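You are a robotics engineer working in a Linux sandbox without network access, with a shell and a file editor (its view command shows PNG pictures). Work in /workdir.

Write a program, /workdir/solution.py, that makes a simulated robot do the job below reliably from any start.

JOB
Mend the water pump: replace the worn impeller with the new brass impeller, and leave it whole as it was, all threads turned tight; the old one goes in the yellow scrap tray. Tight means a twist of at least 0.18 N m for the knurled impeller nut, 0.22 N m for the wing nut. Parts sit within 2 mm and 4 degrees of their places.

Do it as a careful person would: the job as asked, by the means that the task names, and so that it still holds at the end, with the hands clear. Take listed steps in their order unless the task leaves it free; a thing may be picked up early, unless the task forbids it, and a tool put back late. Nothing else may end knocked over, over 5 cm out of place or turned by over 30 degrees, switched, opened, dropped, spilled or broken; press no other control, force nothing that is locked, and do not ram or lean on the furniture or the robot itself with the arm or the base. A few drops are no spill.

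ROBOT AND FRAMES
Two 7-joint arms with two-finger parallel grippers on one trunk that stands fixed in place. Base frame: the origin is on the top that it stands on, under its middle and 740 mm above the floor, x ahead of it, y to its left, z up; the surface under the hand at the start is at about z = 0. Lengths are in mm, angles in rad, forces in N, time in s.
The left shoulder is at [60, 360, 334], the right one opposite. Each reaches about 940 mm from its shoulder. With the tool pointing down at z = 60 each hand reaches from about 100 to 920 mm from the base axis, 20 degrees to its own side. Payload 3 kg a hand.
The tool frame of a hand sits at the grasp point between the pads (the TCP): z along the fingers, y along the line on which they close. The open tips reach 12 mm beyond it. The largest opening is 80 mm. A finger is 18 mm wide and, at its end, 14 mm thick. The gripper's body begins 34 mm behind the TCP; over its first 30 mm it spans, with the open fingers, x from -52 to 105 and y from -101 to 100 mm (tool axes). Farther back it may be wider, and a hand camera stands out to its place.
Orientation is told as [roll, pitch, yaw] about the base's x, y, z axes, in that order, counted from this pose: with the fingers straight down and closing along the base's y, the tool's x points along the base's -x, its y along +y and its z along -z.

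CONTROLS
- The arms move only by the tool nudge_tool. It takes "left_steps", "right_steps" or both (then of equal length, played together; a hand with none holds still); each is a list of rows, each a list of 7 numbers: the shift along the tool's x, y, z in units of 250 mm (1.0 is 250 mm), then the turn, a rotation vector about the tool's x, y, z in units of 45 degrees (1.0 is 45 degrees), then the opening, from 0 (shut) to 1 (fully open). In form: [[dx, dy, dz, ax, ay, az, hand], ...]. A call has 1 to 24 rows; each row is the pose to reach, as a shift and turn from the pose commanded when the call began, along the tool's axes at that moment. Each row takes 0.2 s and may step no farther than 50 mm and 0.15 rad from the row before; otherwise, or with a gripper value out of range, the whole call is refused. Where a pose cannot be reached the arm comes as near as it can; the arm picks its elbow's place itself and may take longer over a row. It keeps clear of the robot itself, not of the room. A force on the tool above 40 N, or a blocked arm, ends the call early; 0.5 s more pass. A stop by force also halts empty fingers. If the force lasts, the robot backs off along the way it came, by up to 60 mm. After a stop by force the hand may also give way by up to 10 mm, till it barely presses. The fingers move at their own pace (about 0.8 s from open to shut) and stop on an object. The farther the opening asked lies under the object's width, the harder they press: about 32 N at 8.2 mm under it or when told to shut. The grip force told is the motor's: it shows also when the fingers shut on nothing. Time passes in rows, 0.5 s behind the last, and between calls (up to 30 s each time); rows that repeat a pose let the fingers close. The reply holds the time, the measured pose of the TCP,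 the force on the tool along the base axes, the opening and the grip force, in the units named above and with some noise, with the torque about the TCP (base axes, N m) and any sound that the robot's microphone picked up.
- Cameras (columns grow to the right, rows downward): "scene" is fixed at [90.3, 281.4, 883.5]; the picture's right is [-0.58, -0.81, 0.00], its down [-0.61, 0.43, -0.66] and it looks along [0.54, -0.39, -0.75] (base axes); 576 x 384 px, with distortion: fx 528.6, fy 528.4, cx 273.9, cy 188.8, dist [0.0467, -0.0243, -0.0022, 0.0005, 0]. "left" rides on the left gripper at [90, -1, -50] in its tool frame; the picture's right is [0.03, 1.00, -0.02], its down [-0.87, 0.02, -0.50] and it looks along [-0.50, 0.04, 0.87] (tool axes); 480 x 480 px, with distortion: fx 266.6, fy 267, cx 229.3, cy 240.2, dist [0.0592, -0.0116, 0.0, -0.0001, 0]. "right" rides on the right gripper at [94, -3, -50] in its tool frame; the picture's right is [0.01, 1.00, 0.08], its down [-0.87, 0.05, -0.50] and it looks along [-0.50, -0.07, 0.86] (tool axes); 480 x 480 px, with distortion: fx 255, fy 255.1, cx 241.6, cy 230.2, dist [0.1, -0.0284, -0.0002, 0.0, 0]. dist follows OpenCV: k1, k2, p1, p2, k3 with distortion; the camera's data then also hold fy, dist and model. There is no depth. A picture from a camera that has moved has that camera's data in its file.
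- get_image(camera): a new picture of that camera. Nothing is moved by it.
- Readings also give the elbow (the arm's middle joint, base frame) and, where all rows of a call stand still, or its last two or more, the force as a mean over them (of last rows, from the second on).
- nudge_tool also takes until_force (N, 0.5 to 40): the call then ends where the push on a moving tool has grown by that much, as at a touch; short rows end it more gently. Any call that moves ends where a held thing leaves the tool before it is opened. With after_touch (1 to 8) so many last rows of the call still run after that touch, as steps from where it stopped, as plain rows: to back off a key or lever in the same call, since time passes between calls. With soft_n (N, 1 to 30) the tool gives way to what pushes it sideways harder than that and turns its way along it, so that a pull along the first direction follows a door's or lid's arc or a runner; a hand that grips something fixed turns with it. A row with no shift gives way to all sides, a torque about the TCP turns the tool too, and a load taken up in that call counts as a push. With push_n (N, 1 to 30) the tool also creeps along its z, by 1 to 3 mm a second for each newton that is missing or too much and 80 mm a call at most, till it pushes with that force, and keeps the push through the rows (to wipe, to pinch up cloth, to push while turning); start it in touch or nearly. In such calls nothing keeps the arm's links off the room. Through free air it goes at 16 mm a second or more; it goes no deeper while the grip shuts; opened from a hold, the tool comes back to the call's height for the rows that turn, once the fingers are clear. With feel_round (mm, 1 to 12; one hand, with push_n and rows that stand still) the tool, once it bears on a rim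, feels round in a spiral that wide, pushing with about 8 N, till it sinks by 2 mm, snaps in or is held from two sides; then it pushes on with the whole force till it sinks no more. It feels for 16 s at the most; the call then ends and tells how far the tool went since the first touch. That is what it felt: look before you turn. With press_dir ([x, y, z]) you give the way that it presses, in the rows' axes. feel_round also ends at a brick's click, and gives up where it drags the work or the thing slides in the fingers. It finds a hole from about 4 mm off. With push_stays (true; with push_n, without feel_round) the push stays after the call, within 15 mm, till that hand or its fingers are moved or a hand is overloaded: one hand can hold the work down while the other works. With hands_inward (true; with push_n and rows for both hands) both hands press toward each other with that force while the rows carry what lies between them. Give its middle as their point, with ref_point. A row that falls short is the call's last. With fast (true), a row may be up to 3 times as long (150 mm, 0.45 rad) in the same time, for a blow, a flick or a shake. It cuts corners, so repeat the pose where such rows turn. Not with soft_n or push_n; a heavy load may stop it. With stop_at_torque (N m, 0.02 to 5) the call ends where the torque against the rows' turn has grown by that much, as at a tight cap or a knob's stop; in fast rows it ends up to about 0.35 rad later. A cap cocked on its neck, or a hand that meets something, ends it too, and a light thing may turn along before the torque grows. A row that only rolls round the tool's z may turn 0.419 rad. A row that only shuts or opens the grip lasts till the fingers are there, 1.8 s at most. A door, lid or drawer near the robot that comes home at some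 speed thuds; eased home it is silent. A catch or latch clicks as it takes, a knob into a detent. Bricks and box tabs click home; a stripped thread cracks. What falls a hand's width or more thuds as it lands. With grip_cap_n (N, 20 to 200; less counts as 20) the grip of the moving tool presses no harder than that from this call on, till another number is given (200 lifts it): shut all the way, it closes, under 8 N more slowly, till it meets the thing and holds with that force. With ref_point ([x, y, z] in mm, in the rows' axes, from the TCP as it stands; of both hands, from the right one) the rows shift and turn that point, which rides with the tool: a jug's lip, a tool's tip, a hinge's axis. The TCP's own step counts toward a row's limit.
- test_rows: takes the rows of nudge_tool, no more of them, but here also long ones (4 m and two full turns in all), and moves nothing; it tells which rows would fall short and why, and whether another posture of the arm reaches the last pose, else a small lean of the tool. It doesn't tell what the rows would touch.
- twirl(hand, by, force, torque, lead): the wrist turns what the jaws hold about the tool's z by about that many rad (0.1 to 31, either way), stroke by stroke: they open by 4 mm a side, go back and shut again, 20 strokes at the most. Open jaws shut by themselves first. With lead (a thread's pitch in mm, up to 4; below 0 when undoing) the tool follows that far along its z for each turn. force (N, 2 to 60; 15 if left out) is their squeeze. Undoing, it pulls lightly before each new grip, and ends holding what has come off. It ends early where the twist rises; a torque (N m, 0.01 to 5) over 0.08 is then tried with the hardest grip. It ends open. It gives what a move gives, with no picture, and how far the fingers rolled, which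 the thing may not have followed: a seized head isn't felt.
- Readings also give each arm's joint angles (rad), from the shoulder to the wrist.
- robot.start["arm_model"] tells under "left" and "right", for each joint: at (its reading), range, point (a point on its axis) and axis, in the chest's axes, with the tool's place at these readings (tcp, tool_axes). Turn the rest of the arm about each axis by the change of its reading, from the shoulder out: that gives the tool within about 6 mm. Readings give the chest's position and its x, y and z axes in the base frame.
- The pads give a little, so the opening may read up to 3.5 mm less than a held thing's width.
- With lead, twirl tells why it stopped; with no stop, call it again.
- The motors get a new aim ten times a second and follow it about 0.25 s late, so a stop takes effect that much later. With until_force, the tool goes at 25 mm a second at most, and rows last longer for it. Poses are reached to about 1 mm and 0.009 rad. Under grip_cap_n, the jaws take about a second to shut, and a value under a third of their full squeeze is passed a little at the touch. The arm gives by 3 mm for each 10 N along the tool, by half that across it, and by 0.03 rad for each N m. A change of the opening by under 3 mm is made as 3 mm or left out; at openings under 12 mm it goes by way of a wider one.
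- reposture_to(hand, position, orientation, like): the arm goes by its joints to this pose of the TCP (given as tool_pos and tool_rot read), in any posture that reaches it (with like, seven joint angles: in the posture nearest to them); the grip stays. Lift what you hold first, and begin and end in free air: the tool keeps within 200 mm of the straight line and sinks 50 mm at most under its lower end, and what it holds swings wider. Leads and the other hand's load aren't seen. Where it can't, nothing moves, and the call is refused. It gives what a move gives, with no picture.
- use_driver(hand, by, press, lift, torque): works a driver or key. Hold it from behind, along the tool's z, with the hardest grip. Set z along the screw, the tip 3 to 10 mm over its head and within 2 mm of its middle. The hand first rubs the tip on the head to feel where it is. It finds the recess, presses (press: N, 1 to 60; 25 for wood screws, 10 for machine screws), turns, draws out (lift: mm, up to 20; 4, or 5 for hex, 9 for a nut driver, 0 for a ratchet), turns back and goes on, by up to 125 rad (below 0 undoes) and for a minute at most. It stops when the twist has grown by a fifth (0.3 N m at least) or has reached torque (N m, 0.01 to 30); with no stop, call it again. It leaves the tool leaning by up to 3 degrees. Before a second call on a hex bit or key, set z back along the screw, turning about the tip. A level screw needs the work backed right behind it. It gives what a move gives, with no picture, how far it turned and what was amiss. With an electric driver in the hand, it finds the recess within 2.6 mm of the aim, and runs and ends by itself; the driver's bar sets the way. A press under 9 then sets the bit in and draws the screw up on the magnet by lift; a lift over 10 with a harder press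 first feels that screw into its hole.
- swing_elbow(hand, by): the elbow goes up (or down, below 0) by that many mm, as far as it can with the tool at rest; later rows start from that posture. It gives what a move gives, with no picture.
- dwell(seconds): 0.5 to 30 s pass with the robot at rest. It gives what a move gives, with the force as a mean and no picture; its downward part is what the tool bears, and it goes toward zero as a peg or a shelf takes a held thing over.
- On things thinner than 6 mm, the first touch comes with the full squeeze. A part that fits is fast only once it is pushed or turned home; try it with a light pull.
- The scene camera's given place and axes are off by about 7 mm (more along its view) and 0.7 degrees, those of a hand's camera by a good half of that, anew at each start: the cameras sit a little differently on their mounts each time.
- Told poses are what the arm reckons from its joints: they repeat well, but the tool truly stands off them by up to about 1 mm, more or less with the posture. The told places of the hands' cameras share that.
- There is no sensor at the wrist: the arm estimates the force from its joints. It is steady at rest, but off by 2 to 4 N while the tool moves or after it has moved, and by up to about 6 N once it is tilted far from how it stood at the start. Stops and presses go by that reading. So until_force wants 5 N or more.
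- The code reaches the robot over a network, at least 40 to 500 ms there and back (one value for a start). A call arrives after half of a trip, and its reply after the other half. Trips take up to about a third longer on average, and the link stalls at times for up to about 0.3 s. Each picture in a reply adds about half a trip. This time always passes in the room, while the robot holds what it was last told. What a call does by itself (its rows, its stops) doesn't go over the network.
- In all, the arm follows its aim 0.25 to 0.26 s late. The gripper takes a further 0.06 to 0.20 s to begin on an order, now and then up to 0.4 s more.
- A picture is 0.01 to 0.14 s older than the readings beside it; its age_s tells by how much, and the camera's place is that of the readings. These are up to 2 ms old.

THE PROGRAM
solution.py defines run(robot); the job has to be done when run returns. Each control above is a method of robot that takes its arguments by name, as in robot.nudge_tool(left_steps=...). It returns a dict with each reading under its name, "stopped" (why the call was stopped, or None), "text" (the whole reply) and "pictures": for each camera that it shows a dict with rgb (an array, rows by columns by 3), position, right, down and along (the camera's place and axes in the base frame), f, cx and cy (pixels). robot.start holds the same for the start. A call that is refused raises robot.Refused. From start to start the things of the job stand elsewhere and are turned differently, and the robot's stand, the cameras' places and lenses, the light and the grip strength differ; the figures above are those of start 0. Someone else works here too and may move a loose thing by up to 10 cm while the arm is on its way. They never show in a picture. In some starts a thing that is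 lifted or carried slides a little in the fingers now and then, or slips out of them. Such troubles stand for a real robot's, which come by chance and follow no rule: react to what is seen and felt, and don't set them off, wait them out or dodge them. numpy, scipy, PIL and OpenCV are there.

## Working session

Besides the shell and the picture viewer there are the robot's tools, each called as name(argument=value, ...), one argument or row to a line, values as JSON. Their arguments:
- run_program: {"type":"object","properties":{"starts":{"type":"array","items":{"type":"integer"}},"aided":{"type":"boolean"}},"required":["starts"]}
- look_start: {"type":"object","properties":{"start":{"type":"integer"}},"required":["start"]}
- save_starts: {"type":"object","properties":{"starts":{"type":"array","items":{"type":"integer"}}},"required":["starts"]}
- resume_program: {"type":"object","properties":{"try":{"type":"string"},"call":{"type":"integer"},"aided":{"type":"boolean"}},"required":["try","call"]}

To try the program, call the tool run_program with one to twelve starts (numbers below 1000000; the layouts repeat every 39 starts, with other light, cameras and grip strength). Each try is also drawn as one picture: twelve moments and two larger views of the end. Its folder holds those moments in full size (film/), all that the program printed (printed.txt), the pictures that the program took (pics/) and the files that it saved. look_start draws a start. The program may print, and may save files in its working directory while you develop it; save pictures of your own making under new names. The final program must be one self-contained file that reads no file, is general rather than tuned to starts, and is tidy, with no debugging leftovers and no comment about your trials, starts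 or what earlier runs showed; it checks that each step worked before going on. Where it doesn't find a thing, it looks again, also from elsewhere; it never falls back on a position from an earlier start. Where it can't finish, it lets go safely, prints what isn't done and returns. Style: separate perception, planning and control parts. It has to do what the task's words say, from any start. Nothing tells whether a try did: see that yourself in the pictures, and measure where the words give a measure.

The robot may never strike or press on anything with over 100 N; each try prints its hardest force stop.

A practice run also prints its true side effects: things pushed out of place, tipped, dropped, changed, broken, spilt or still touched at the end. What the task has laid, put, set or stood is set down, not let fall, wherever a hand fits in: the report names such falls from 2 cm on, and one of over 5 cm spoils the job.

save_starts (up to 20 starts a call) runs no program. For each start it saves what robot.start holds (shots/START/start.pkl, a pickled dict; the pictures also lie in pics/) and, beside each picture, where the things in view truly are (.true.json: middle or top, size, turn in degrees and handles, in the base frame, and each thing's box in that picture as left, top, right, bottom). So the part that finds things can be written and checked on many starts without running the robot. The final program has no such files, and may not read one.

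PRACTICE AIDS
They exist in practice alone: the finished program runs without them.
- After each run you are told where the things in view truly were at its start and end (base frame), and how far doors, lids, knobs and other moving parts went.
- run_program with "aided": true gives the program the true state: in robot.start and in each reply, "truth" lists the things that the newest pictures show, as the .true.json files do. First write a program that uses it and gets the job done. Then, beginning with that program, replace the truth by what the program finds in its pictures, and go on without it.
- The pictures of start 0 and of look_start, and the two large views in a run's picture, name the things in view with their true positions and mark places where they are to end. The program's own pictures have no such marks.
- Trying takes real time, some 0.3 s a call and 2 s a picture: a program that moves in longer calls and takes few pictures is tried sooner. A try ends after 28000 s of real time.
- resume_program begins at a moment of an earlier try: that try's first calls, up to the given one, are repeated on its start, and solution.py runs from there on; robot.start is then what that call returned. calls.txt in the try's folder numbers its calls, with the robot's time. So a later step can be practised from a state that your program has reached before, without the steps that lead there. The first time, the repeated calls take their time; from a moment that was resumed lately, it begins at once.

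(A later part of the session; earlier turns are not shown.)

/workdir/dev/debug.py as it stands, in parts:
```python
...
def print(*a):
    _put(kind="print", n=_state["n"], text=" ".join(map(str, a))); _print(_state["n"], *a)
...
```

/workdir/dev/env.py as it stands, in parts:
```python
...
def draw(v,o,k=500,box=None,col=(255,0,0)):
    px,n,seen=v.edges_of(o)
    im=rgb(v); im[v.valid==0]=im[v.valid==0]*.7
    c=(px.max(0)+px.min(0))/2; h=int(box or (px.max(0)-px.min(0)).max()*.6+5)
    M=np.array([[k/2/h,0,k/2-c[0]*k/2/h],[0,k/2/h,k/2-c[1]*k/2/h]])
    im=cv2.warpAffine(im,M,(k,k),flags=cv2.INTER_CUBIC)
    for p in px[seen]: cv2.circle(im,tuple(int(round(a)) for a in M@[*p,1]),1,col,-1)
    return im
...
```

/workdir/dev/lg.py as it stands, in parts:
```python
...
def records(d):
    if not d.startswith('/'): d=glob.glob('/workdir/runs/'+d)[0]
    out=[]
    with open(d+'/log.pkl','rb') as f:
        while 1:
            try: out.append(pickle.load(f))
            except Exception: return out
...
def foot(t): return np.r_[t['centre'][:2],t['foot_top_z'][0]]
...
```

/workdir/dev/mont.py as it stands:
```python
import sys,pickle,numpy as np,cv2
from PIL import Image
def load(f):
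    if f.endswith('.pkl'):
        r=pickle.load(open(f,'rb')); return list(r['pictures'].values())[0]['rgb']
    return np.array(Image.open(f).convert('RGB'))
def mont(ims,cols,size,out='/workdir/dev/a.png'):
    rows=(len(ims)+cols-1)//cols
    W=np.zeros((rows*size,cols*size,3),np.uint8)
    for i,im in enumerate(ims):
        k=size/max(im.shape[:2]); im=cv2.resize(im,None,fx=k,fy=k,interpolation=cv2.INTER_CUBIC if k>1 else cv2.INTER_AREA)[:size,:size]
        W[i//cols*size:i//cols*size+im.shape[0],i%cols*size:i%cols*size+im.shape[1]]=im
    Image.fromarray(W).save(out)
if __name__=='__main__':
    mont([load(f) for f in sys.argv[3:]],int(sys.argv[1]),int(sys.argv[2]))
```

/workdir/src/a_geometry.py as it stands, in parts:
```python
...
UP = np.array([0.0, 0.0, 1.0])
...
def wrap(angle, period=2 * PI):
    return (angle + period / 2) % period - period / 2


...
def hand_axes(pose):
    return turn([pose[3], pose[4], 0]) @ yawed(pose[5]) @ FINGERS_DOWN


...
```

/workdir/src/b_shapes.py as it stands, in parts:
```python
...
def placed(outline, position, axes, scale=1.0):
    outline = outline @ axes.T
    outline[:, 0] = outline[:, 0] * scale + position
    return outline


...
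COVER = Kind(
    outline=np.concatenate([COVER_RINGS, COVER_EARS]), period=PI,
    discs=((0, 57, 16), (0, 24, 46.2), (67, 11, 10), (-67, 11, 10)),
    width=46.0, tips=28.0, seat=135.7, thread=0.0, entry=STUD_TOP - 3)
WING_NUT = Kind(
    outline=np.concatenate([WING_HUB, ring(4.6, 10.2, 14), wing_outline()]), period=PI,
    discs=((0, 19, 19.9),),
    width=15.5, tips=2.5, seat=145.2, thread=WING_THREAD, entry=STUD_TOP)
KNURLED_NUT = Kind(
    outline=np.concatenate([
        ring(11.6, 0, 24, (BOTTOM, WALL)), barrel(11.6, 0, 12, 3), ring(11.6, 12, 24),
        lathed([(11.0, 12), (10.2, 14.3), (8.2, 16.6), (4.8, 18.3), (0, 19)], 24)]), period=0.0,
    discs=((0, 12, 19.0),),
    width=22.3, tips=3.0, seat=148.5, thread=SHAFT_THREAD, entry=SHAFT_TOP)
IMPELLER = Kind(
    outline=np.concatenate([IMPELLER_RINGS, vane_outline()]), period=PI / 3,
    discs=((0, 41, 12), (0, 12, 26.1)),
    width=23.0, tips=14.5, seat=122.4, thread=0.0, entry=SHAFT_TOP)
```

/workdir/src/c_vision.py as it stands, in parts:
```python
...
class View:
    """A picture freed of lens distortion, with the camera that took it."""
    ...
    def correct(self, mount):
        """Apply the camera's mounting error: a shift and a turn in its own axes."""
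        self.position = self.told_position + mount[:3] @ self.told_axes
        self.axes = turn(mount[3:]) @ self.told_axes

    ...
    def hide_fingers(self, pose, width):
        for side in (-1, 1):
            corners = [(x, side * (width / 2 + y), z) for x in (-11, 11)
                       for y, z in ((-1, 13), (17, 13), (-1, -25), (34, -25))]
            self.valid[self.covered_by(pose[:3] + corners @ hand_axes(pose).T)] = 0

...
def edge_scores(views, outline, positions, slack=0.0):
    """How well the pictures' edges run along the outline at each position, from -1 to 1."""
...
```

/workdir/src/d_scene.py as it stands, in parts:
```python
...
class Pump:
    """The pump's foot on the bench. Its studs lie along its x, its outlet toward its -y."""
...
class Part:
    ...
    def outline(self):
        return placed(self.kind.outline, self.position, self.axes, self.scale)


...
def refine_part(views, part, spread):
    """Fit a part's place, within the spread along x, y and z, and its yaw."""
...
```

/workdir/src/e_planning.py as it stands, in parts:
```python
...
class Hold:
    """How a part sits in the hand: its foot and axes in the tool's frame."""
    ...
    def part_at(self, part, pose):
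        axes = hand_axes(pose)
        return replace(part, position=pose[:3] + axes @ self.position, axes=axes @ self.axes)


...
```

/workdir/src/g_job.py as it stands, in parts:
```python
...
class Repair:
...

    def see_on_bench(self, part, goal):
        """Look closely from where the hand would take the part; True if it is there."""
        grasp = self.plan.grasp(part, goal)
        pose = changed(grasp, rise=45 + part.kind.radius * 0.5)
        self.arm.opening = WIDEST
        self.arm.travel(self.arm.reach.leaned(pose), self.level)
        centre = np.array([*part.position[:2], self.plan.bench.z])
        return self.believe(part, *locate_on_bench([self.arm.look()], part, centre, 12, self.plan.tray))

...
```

```bash
cd /workdir; python3 dev/lg.py 018_start8 72 165 | grep -v PIC | sed 's/set_down\///;s/see_on_bench/sob/' | cut -c1-160 | grep -v 'find\|look' ; python3 dev/lg.py 018_start8 166 400 | grep HELD | awk '{printf "%s:",$1; for(i=1;i<=NF;i++) if ($i=="HELD") {for(j=i+1;j<=NF && j<=i+6;j++) printf "%s ",$j}; printf "| "}' | sed 's/tilt /t/g;s/\[ /[/g'
```

```text
72 t166 take/travel [666.7 -17.  201.8] 0.003 0.002 -0.509 F[-2.  2.  0.] Mz0.14 w31.4 g0  
73 t168 take/settle [667.1 -17.2 183.3] 0.003 0.002 -0.509 F[-2.  0.  1.] Mz0.16 w31.4 g0  
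74 t168 take/settle [665.9 -17.  178.6] 0.003 0.002 -0.509 F[-1. -0.  1.] Mz0.16 w31.4 g0  
75 t169 take/settle [666.  -17.  175.7] 0.004 0.002 -0.520 F[-2. -1.  1.] Mz0.1 w31.4 g0  
76 t171 take/grip [666.  -17.  175.9] 0.004 0.002 -0.518 F[-2. -0.  2.] Mz0.09 w16.5 g33  
77 t173 take [666.5 -17.2 183.9] 0.003 0.000 -0.520 F[-1. -0.  1.] Mz0.01 w16.5 g33  
78 t174 take [666.2 -16.8 195.6] 0.003 0.002 -0.518 F[-2.  0. -0.] Mz0.2 w16.5 g33 HELD [-0.8  0.2  3.6] tilt 0 
79 t175 carry/travel [666.4 -17.  234.7] 0.003 0.002 -0.518 F[-0.  0. -1.] Mz0.11 w16.5 g33 HELD [-0.5  0.3  3.7] tilt 0 
80 t178 carry/travel/swing_to [588.3 106.4 234. ] 0.005 0.002 -1.573 F[ 0.  0. -1.] Mz0.08 w16.5 g33 HELD [-0.4  0.7  3. ] tilt 0 
81 t186 carry/travel [587.6 106.2  49.7] 0.005 0.004 -1.571 F[-1.  1.  2.] Mz0.14 w0.0 g23 HELD [-2.4 10.2 42.7] tilt 0 stopped in row 10 (left hand): the held 
81 PRINT trying again: the arm was stopped on its way
82 t187 recover/grip [587.6 106.2  49.6] 0.005 0.002 -1.571 F[-1.  1.  2.] Mz0.14 w0.0 g24 HELD [-2.3 10.2 42.6] tilt 0 
83 t188 recover/grip [587.6 106.2  49.6] 0.005 0.002 -1.571 F[-1.  1.  2.] Mz0.14 w12.0 g0  
84 t192 recover [587.1 106.5 234.3] 0.005 0.002 -1.571 F[-1.  0. -2.] Mz0.11 w12.0 g0  
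87 SEE locate_on_bench first wing nut 0.37 [595.2 104.3  -5.3] rise -158.2 err [-2.8  0.3 -1.3] dyaw 7.1 tilt 0/0
88 t203 take/travel [587.6 106.3 234.4] 0.000 -0.004 -0.511 F[-2.  2. -1.] Mz0.2 w32.0 g0  
89 t205 take/travel [595.3 104.3 234.3] 0.000 -0.001 -1.136 F[-0.  1.  1.] Mz0.11 w32.0 g0  
90 t214 take/travel [595.  104.6  36.4] -0.002 -0.002 -1.133 F[-1.  1.  1.] Mz0.1 w32.0 g0  
91 t215 take/settle [595.3 104.5  17.6] -0.002 -0.002 -1.133 F[-1.  2.  0.] Mz0.17 w32.0 g0  
92 t216 take/settle [595.5 104.4  13.5] 0.000 -0.002 -1.133 F[-1.  2.  1.] Mz0.12 w32.0 g0  
93 t217 take/settle [595.4 104.6   8.8] 0.000 -0.002 -1.133 F[-2.  2.  1.] Mz0.18 w32.0 g0  
94 t218 take/grip [595.4 104.6   8.9] 0.000 -0.002 -1.133 F[-2.  2.  0.] Mz0.18 w16.3 g32  
95 t220 take [595.4 104.   17.6] 0.000 -0.002 -1.133 F[-2.  2. -1.] Mz0.13 w16.3 g34  
96 t222 take [595.1 104.1  28.9] -0.002 -0.002 -1.133 F[-1.  2.  0.] Mz0.12 w16.3 g32 HELD [-1.4  0.4  1.9] tilt 0 
97 t224 carry/travel [594.4 103.7 234.9] 0.000 -0.002 -1.133 F[-0.  1. -0.] Mz0.19 w16.3 g33 HELD [-0.9  0.2  1.9] tilt 0 
98 t225 carry/travel [588.3 105.8 234.2] -0.002 -0.002 -1.571 F[0. 1. 1.] Mz0.16 w16.3 g34 HELD [-0.8  0.7  2.2] tilt 0 
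99 t234 carry/travel [588.3 105.9  35.5] -0.002 -0.002 -1.569 F[-0.  1.  1.] Mz0.15 w0.0 g26 HELD [-20.8  -3.3  28.5] tilt 0 stopped in row 11 (left hand): the 
99 PRINT trying again: the arm was stopped on its way
100 t235 recover/grip [588.1 106.   35.7] -0.002 -0.002 -1.569 F[0. 1. 1.] Mz0.15 w0.0 g26 HELD [-20.9  -3.1  28.7] tilt 0 
101 t236 recover/grip [588.1 106.   35.6] -0.002 -0.002 -1.569 F[0. 1. 1.] Mz0.15 w12.0 g0  
102 t240 recover [588. 106. 234.] -0.002 -0.002 -1.569 F[-1.  0. -0.] Mz0.1 w12.0 g0  
105 SEE locate_on_bench first wing nut 0.22 [595.6  92.9  -5.2] rise -158.2 err [10.6  7.9 -1.2] dyaw -17.1 tilt 0/0
113 SEE locate_on_bench first wing nut 0.45 [583.4  85.   -5.4] rise -158.4 err [-1.6 -0.  -1.4] dyaw 1.0 tilt 0/0
115 t271 sob/travel/swing_to [583.3  84.6 234.5] -0.003 0.003 -2.409 F[-2.  1.  0.] Mz0.09 w79.7 g0  
117 SEE locate_on_bench first wing nut 0.50 [583.8  84.4  -5.2] rise -158.2 err [-1.2 -0.6 -1.2] dyaw 0.1 tilt 0/0
118 t281 take/travel [582.7  84.9 234.3] -0.002 0.003 -2.405 F[-0. -0. -1.] Mz0.22 w32.3 g0  
119 t282 take/travel [584.   84.4 234.3] -0.003 0.003 -2.691 F[-1. -0.  0.] Mz0.11 w32.3 g0  
120 t291 take/travel [583.6  84.6  36.3] -0.003 0.003 -2.686 F[-1.  1.  2.] Mz0.23 w32.3 g0  
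121 t292 take/settle [583.7  84.7  17.5] -0.003 0.003 -2.686 F[-1.  1.  3.] Mz0.19 w32.3 g0  
122 t294 take/settle [584.   84.3  13.9] 0.003 -0.002 -2.688 F[-2.  1.  2.] Mz0.15 w32.3 g0  
123 t294 take/settle [583.9  84.3   8.9] 0.003 -0.002 -2.686 F[-2.  1.  2.] Mz0.19 w32.3 g0  
124 t296 take/grip [584.   84.3   9.1] 0.003 -0.002 -2.686 F[-2.  1.  2.] Mz0.19 w15.8 g33  
125 t298 take [583.5  84.   16.5] 0.003 -0.002 -2.686 F[-2.  1.  0.] Mz0.05 w15.8 g33  
126 t299 take [583.5  84.   28.7] 0.003 -0.002 -2.686 F[-2.  1. -1.] Mz0.11 w15.8 g33 HELD [1.4 0.7 2.7] tilt 0 
127 t301 carry/travel [584.   84.7 234.1] 0.003 -0.002 -2.686 F[-1.  0. -1.] Mz0.08 w15.8 g33 HELD [1.  0.2 2.1] tilt 0 
128 t303 carry/travel/swing_to [585.7  91.9 233.4] 0.004 -0.003 -2.314 F[-0.  0.  0.] Mz0.13 w0.0 g23 HELD [ -2.    2.  226.4] tilt 0 heard: thud | stopped (lef
128 PRINT trying again: the arm was stopped on its way
129 t304 recover/grip [585.7  92.  233.3] 0.004 -0.003 -2.316 F[-0.  0.  0.] Mz0.13 w0.0 g24 HELD [ -2.1   2.  226.3] tilt 0 
130 t305 recover/grip [585.7  91.9 233.3] 0.004 -0.003 -2.316 F[-0.  0.  0.] Mz0.13 w12.0 g0  
131 t306 recover [585.8  91.8 234.3] 0.004 -0.003 -2.316 F[-0.  0. -0.] Mz0.09 w12.0 g0  
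132 t308 sob/travel/swing_to [585.4  92.  288.3] -0.002 0.006 -2.426 F[-0.  0. -1.] Mz0.02 w12.0 g0  
133 SEE locate_on_bench first wing nut 0.37 [584.1  88.6  -5.3] rise -158.2 err [-1.9  0.6 -1.3] dyaw -0.1 tilt 0/0
134 t311 take/travel/swing_to [584.1  89.2 234.4] 0.000 -0.002 -1.658 F[-0.  0.  1.] Mz0.09 w12.0 g0  
135 t320 take/travel [584.4  89.1  36.5] 0.000 -0.002 -1.659 F[-1.  0.  2.] Mz0.14 w32.0 g0  
136 t321 take/settle [584.4  89.   17. ] 0.000 -0.002 -1.659 F[-1.  1.  0.] Mz0.2 w32.0 g0  
137 t322 take/settle [584.3  87.9  14.1] 0.000 -0.002 -1.659 F[-0.  1.  0.] Mz0.15 w32.0 g0  
138 t323 take/settle [583.6  89.1   9.9] 0.000 -0.002 -1.659 F[-0.  1.  1.] Mz0.1 w32.0 g0  
139 t325 take/grip [583.5  88.9  10.1] 0.001 0.007 -1.660 F[-1.  0.  1.] Mz0.05 w16.5 g33  
140 t327 take [583.4  89.1  17.3] 0.001 0.007 -1.660 F[-2.  0. -1.] Mz0.13 w16.5 g33  
141 t328 take [583.3  89.   29.7] 0.001 0.007 -1.660 F[-1.  1. -0.] Mz0.08 w16.2 g33 HELD [0.  0.7 8.7] tilt 0 
142 t330 carry/travel [583.4  88.1 234.1] 0.000 0.007 -1.660 F[-0.  1.  0.] Mz0.16 w16.2 g34 HELD [-0.1  0.6  9.1] tilt 0 
143 t331 carry/travel/swing_to [587.9 106.1 234.1] 0.001 0.007 -1.572 F[ 1.  0. -0.] Mz0.23 w16.2 g33 HELD [-0.2  0.1  9.1] tilt 1 
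144 t340 carry/travel [588.4 105.6  27.3] 0.002 0.009 -1.574 F[-0. -0. -0.] Mz0.17 w16.2 g33 HELD [-0.7  0.6  9.3] tilt 0 
146 t342 carry/settle [588.3 106.4  22.8] 0.002 0.009 -1.573 F[-0. -0.  0.] Mz0.18 w16.2 g32 HELD [-0.5  0.7  8.8] tilt 0 
147 t343 carry/settle [588.  105.5  19.8] 0.002 0.008 -1.574 F[ 0. -0.  1.] Mz0.13 w16.2 g33 HELD [-0.6  1.   8.8] tilt 0 
148 t344 carry/settle [588.  106.2  15.6] 0.002 0.007 -1.564 F[-1.  0.  4.] Mz0.23 w16.2 g33 HELD [-0.3 -0.   8.6] tilt 0 
149 t345 lower [588.  106.3  15.5] 0.002 0.009 -1.564 F[-0.  1.  1.] Mz0.18 w16.2 g33 HELD [-0.4 -0.   8.5] tilt 0 stopped in row 3 (left hand): TOUCH
149 PRINT trying again: something lies under the first wing nut
150 t346 recover/grip [588.  106.2  15.5] 0.002 0.009 -1.564 F[0. 1. 1.] Mz0.18 w16.2 g33 HELD [-0.3 -0.   8.5] tilt 0 
151 t350 recover [588.8 107.4 234.4] 0.002 0.009 -1.564 F[-1.  2. -1.] Mz0.17 w0.0 g26 HELD [ -3.5   0.7 227.4] tilt 0 heard: thud | stopped in row 15 (left han
152 t352 carry/travel [588.5 106.5 234.3] 0.002 0.009 -1.574 F[-0.  2. -0.] Mz0.14 w0.0 g26 HELD [ -2.5   1.  227.3] tilt 0 
153 t361 carry/travel [588.3 105.1  27.6] 0.002 0.009 -1.574 F[-2.  1.  1.] Mz0.15 w0.0 g26 HELD [ 0.7  1.7 20.6] tilt 0 
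155 t362 carry/settle [589.3 104.8  25.5] 0.004 0.007 -1.572 F[-1.  1.  6.] Mz0.16 w0.0 g26 HELD [ 0.1  1.6 18.5] tilt 3 
156 t364 carry/settle [589.2 105.8  24.2] 0.007 0.007 -1.573 F[-2.  0.  2.] Mz0.14 w0.0 g26 HELD [ 0.1  1.7 17.2] tilt 0 stopped in row 2 (left hand): TOUCH
156 PRINT trying again: the arm was stopped on its way
157 t365 recover/grip [588.  105.7  24.2] -0.002 0.009 -1.572 F[-2. -0.  1.] Mz0.11 w0.0 g26 HELD [ 0.1  3.  17.2] tilt 1 
158 t366 recover/grip [588.  105.7  24.1] -0.002 0.009 -1.572 F[-2.  0.  0.] Mz0.11 w12.0 g0  
159 t370 recover [589.5 106.2 233.4] -0.002 0.009 -1.572 F[-1.  1. -0.] Mz0.06 w12.0 g0  
162 SEE locate_on_bench first wing nut 0.58 [590.7 105.6  -5.3] rise -158.2 err [-0.3 -0.4 -1.3] dyaw -0.2 tilt 0/0
163 t381 take/travel [590.2 105.5  77.4] -0.004 -0.005 -1.572 F[-2.  1. -1.] Mz0.21 w31.7 g0  
164 t383 take/travel [589.8 105.8  35.9] -0.004 -0.005 -1.572 F[0. 0. 2.] Mz0.19 w31.7 g0  
165 t385 take/settle [589.5 105.8  16.5] -0.005 -0.004 -1.572 F[0. 0. 2.] Mz0.24 w31.7 g0  
170:[-0.6 0.1 2.7] t0 | 171:[-0.3 0.2 2.8] t0 | 172:[-0.4 0. 2.7] t0 | 173:[-0.7 0.4 2.7] t0 | 175:[-0.5 0.2 2.7] t0 | 176:[-0.7 0.3 2.5] t0 | 177:[-0.8 1. 2.5] t0 | 178:[-0.6 -0.1 2.3] t0 stopped | 179:[-0.8 -0.2 2.2] t0 | 227:[0.3 0.5 4.1] t0 | 228:[-0.5 -0.2 3.6] t0 | 229:[-0.3 -0.2 3.8] t0 | 230:[-0.3 -0.7 4. ] t0 | 232:[-0.1 -0.6 4.1] t0 | 233:[-0.3 -0.5 4.1] t0 | 234:[0.2 -0.6 4.2] t0 | 235:[-0.1 -0.9 3.7] t0 stopped | 236:[-0. -0.9 3.7] t0 | 250:[0.5 0. 15.4] t0 | 251:[-0.3 0.5 15.6] t0 | 252:[0.4 -0.5 15.8] t0 | 253:[0. 0.2 15.6] t0 | 255:[0.3 0.2 15.8] t0 | 256:[-0.3 -0.5 16. ] t0 | 257:[-0.4 -0.3 16.1] t0 | 258:[0.2 0. 16. ] t| 259:[0.3 -0.8 16.3] t0 | 315:[-0.1 0.1 5.2] t1 | 316:[-0.3 0.8 5.6] t0 | 317:[-0.2 0.4 6.2] t1 | 318:[-0.6 0. 5.2] t1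 | 320:[-0.8 0.2 5.3] t1 | 321:[-0.4 -0.1 5.5] t1 | 322:[-0.3 -0.4 5.6] t0 | 323:[-0.5 0.5 6. ] t0 | 324:[-0.7 0.2 6. ] t0 | 334:[0.1 0. 11.9] t0 | 335:[0.2 0.6 12.4] t0 | 336:[0.1 -0.1 12.2] t1 | 338:[-0.3 -0.1 12.9] t0 | 339:[-0.5 -0.1 12.8] t0 | 341:[-0.6 -0.1 12.4] t0 | 342:[-0.8 0.1 12.5] t0 | 343:[0.1 0. 12.6] t0 | 344:[-0.3 0.3 12.2] t0 stopped | 345:[-0.8 0.9 12.5] t0 | 358:[-0.7 0.5 13.2] t0 | 359:[-0.3 -0.1 12.5] t0 | 360:[0.2 0.2 12.9] t0 | 361:[-0.6 0.6 12.6] t0 | 363:[-0.6 0.4 13.1] t0 | 364:[-0.6 0.2 12.9] t0 | 365:[-0.1 0.5 12.6] t0 | 366:[0.3 0.7 12.7] t0 | 367:[0.2 0.7 12.2] t0 | 368:[-0.7 0.5 12.3] t0 | 385:[-0.4 -0.3 3.7] t0 | 386:[0.5 0.1 4.5] t0 | 387:[0.6 0.1 4.3] t0 | 388:[0.4 0. 3.3] t0 | 390:[0.6 -0.2 3.4] t0 | 391:[0.6 -0.1 4.4] t0 | 392:[0.7 0.5 3.6] t0 | 393:[0.6 0.4 4. ] t0 | 394:[0.1 1.2 4. ] t0 | 
```

```bash
cd /workdir; cat >> dev/env.py <<'E'
from lg import records,tr,foot
np.set_printoptions(suppress=True,precision=2,linewidth=220)
def view_of(r):
    p=dict(list(r['pics'].values())[0]); p['rgb']=cv2.imdecode(p['png'],1); v=View(p)
    if r['kw']['camera']!='scene': v.correct(r['mount']); v.hide_fingers(r['pose'],r['width'])
    v.rec=r; v.truth=r['rep'].get('truth'); v.pose=r['pose']; v.n=r['n']; return v
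def pics(R,word=None): return [r for r in R if r['kind']=='call' and r['name']=='get_image' and (word is None or word in r['stack'])]
def pump_of(R):
    d,m=[r for r in R if r['kind']=='see' and r['name']=='measure_pump'][-1]['result']; return Pump(**d),m
def kind_of(name): return WING_NUT if 'wing' in name else KNURLED_NUT if 'knurled' in name else COVER if 'cover' in name else IMPELLER
def part_of(d): return Part(d['name'],kind_of(d['name']),d['scale'],d['seat'],d['position'],d['axes'])
E
cat > dev/t1.py <<'E'
from env import *
R=records('018_start1'); P={r['n']:r for r in pics(R)}; ims=[]
S=[r for r in R if r['kind']=='see' and r['name']=='locate_part' and 'knurled' in r['result'][1]['name']]
for r in [S[0],S[1]]+[r for r in S if 'locate_on_bench' in r['stack']]+[S[-1]]:
    ims.append(draw(view_of(P[r['n']]),part_of(r['result'][1]).outline(),400,45))
pump,m=pump_of(R); seen=set()
for r in pics(R,'carry'):
    k=kind_of(r['held'])
    if k in seen: continue
    seen.add(k); v=view_of(r); p=Hold(*r['hold']).part_at(Part(r['held'],k,pump.scale,None,None,None),r['pose'])
    ims.append(draw(v,p.outline(),400))
mont(ims,4,400)
E
cd dev; python3 t1.py
```

```text
(no output)
```

View /workdir/dev/a.png

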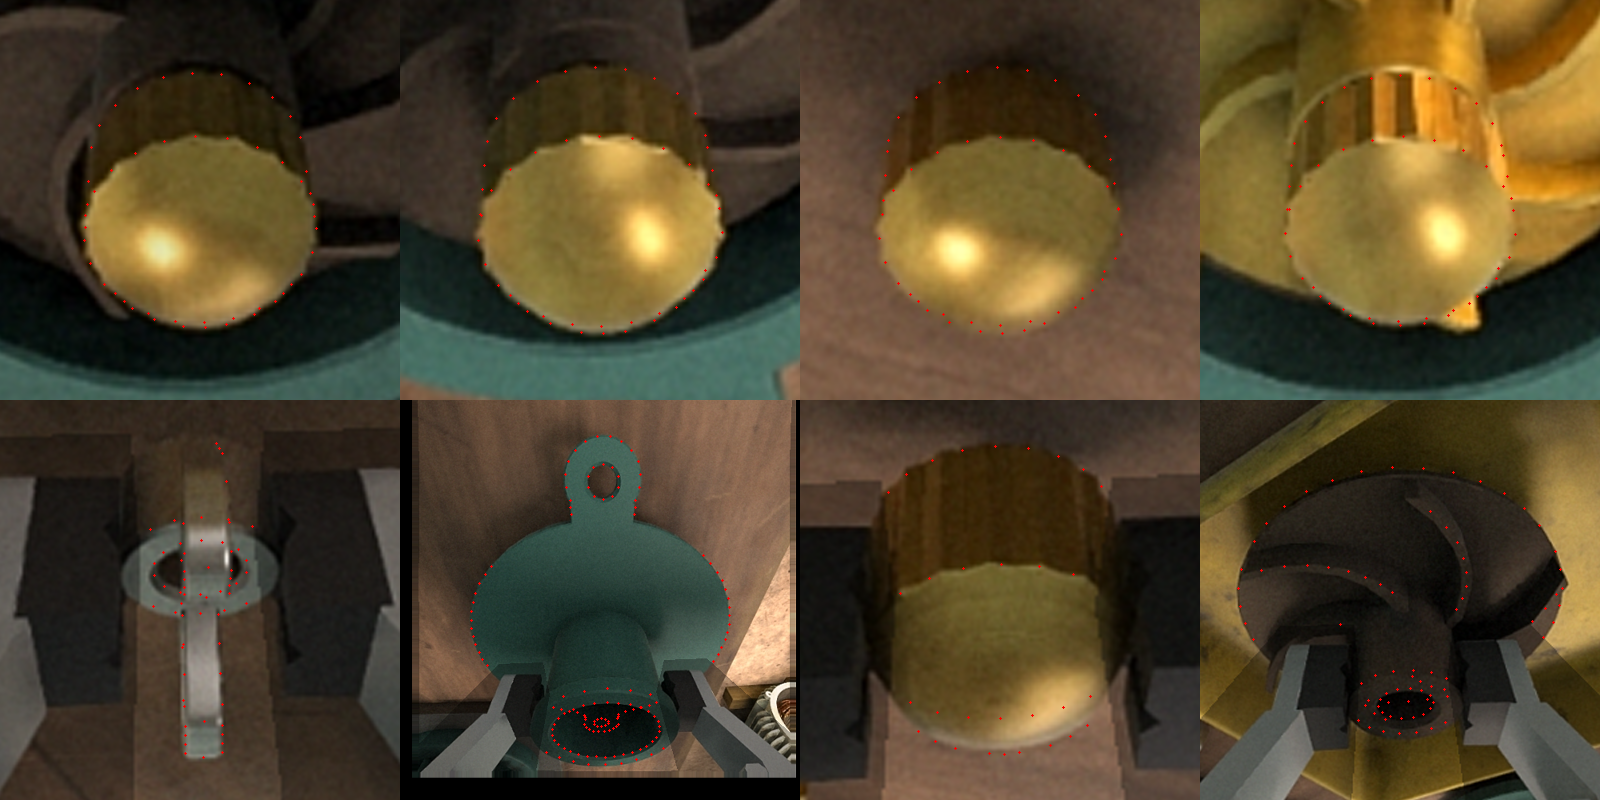

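```bash
cd /workdir; cat > dev/t2.py <<'E'
from env import *
for s in (0,1,5,8):
    R=records(f'018_start{s}'); pump,m=pump_of(R); out=[]
    for r in R:
        if r['kind']=='call' and r['stack'][-2:]==['release','grip']:
            k=kind_of(r['held']); p=Hold(*r['hold']).part_at(Part(r['held'],k,pump.scale,None,None,None),r['pose'])
            out.append(f"{r['held'][:7]} {(p.position[2]-pump.position[2])/pump.scale:.1f}")
    print(s,pump.scale,out)
    for r in pics(R,'carry'):
        k=kind_of(r['held']); v=view_of(r); p=Hold(*r['hold']).part_at(Part(r['held'],k,pump.scale,None,None,None),r['pose'])
        feet=p.position-np.arange(-3,14,0.5)[:,None]*UP
        sc=edge_scores([v],placed(k.outline,0,p.axes,p.scale),feet,0.7)
        p1=replace(p,position=feet[sc.argmax()])
        a,q=refine_part([v],p1,(0.3,0.3,2)); b,q2=refine_part([v],q,(1.5,1.5,2))
        t=tr(v.truth,r['held'],p.position); A=hand_axes(r['pose'])
        print('  ',r['n'],r['held'][:7],'true',((foot(t)-p.position)@A).round(1),'fit %.2f'%a,((q.position-p.position)@A).round(1),'free %.2f'%b,((q2.position-p.position)@A).round(1),round(wrap(q.yaw-p.yaw),2))
E
cd dev; python3 t2.py
```

```text
0 0.9950362858171432 ['first w -0.3', 'second  -0.6', 'cover -0.6', 'knurled 1.1', 'worn im 3.7', 'brass i 123.9', 'knurled 157.7']
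   88 first w true [-0.2 -0.1 -0.4] fit 0.52 [ 0.   0.1 -0.3] free 0.52 [ 0.1  0.1 -0.3] -0.01
   160 second  true [ 0.5 -0.3 -0.6] fit 0.48 [-0.   0.1 -0.8] free 0.49 [-0.2  0.1 -0.7] 0.02
   183 cover true [ 0.   1.1 -0.4] fit 0.59 [0.1 0.3 0.1] free 0.59 [0.2 0.3 0.1] 0.01
   256 knurled true [ 0.6 -0.8  1.2] fit 0.40 [ 0.   0.  -0.2] free 0.43 [-0.2  0.2 -0. ] 0.0
   277 worn im true [ 0.3 -0.  -0.6] fit 0.61 [ 0.1 -0.  -0.3] free 0.62 [ 0.2 -0.  -0.4] 0.05
   299 brass i true [ 0.3 -0.3  1.5] fit 0.52 [-0.2 -0.2  1.2] free 0.54 [-0.7 -0.2  1.5] 0.03
   310 brass i true [ 0.2 -1.3  1.4] fit 0.55 [-0.2 -0.1  1.4] free 0.61 [-0.6 -0.3  1.8] 0.06
   338 knurled true [0.9 0.1 0.3] fit 0.54 [0.  0.1 0. ] free 0.50 [ 0.4  0.3 -0.1] 0.0
1 1.1369831943728386 ['first w -0.1', 'second  0.4', 'cover -0.3', 'knurled 1.2', 'worn im 3.4', 'brass i 122.7', 'knurled 159.1']
   87 first w true [-0.4 -0.7 -0.6] fit 0.60 [-0.  -0.2 -0.7] free 0.62 [-0.2 -0.2 -0.5] -0.0
   155 second  true [-0.   0.1 -0.2] fit 0.10 [-0.  -0.  -3.1] free 0.11 [-0.4 -0.1 -2.8] -0.01
   178 cover true [ 0.4 -0.6 -0.1] fit 0.56 [ 0.1 -0.3 -0.2] free 0.57 [ 0.1 -0.3 -0.2] -0.0
   271 knurled true [ 0.1 -0.1  1.4] fit 0.55 [-0.1 -0.1  0.3] free 0.54 [-0.3 -0.2  0.4] 0.0
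   292 worn im true [-0.8  0.1 -0.4] fit 0.49 [-0.1 -0.1 -0.5] free 0.51 [-0.3 -0.1 -0.5] -0.04
   314 brass i true [ 0.5 -0.3 -0.5] fit 0.59 [-0.2  0.  -0. ] free 0.59 [-0.6  0.1  0.2] 0.01
   341 knurled true [ 1.4 -0.5  0. ] fit 0.55 [ 0.  -0.  -0.7] free 0.57 [ 1.1 -0.3 -1.2] -0.0
5 1.1113587800301996 ['first w 0.5', 'second  0.2', 'cover 0.1', 'knurled 1.8', 'worn im 3.5', 'brass i 122.5', 'knurled 156.4']
   91 first w true [-0.2 -0.2 -0.5] fit 0.51 [ 0.  -0.1 -0.1] free 0.52 [ 0.3 -0.2 -0.2] -0.0
   163 second  true [-0.2 -0.1 -0.3] fit 0.45 [ 0.  -0.1 -1. ] free 0.45 [ 0.2 -0.1 -1.2] -0.01
   188 cover true [-0.3  0.2 -0.4] fit 0.57 [-0.2 -0.3 -0.4] free 0.57 [-0.3 -0.3 -0.3] 0.0
   265 knurled true [-0.1 -0.3  0.5] fit 0.67 [ 0.1 -0.   0.4] free 0.67 [ 0.6 -0.2  0. ] 0.0
   286 worn im true [-0.6 -0.2 -0.9] fit 0.53 [ 0.2 -0.2 -0.7] free 0.53 [ 0.4 -0.3 -0.8] 0.04
   308 brass i true [ 1.1  0.1 -1. ] fit 0.60 [ 0.2 -0.  -0.6] free 0.61 [ 0.6 -0.1 -0.9] -0.02
   349 knurled true [ 1.8  0.6 -0.7] fit 0.63 [ 0.1 -0.1 -0.7] free 0.64 [ 1.3 -0.3 -1.4] -0.0
8 1.089667355770218 ['first w -0.1', 'second  0.2', 'cover 0.4', 'knurled 1.8', 'worn im 4.1', 'brass i 122.2', 'knurled 155.7']
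   145 first w true [-0.4  0.6  4.9] fit 0.43 [-0.1 -0.2  4.5] free 0.47 [-0.2 -0.3  4.5] 0.01
   154 first w true [ 1.   1.6 16.2] fit 0.00 [ 0.  0. -3.] free 0.00 [ 0.  0. -3.] 0.0
   174 first w true [-0.3  0.4 -1. ] fit 0.51 [ 0.  -0.2 -1.2] free 0.49 [ 0.1 -0.2 -1.3] 0.0
   231 second  true [-0.9 -0.6 -0.6] fit 0.42 [-0.1 -0.  -0.9] free 0.42 [ 0. -0. -1.] 0.01
   254 cover true [-0.5  0.2 -0.3] fit 0.55 [-0.1  0.1 -0.2] free 0.54 [-0.3  0.2 -0.1] 0.0
   319 knurled true [-0.7  0.1  0.9] fit 0.65 [ 0. -0. -0.] free 0.70 [ 0.4 -0.3 -0.2] 0.0
   340 worn im true [-0.5 -0.  -1.2] fit 0.60 [ 0.2  0.  -0.4] free 0.61 [ 0.7 -0.  -0.7] 0.04
   362 brass i true [-0.9  0.6 -1.7] fit 0.63 [ 0.  -0.1 -1.2] free 0.62 [ 0.2 -0.1 -1.3] -0.01
   389 knurled true [ 0.4  0.  -1.3] fit 0.66 [ 0.   0.  -1.8] free 0.60 [ 0.7  0.2 -2.1] -0.0
```

```bash
cd /workdir; cat > dev/t1.py <<'E'
from env import *
ims=[]
for run,ns in (('018_start1',(155,)),('018_start8',(145,231))):
  R=records(run); pump,m=pump_of(R)
  for r in pics(R,'carry'):
    if r['n'] in ns:
        k=kind_of(r['held']); v=view_of(r); p=Hold(*r['hold']).part_at(Part(r['held'],k,pump.scale,None,None,None),r['pose'])
        ims.append(draw(v,p.outline(),400))
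P={r['n']:r for r in pics(R)}
for r in R:
    if r['kind']=='see' and r['n'] in (87,105,133,162,117): ims.append(draw(view_of(P[r['n']]),part_of(r['result'][1]).outline(),400,70))
mont(ims,4,400)
E
cd dev; python3 t1.py
```

```text
(no output)
```

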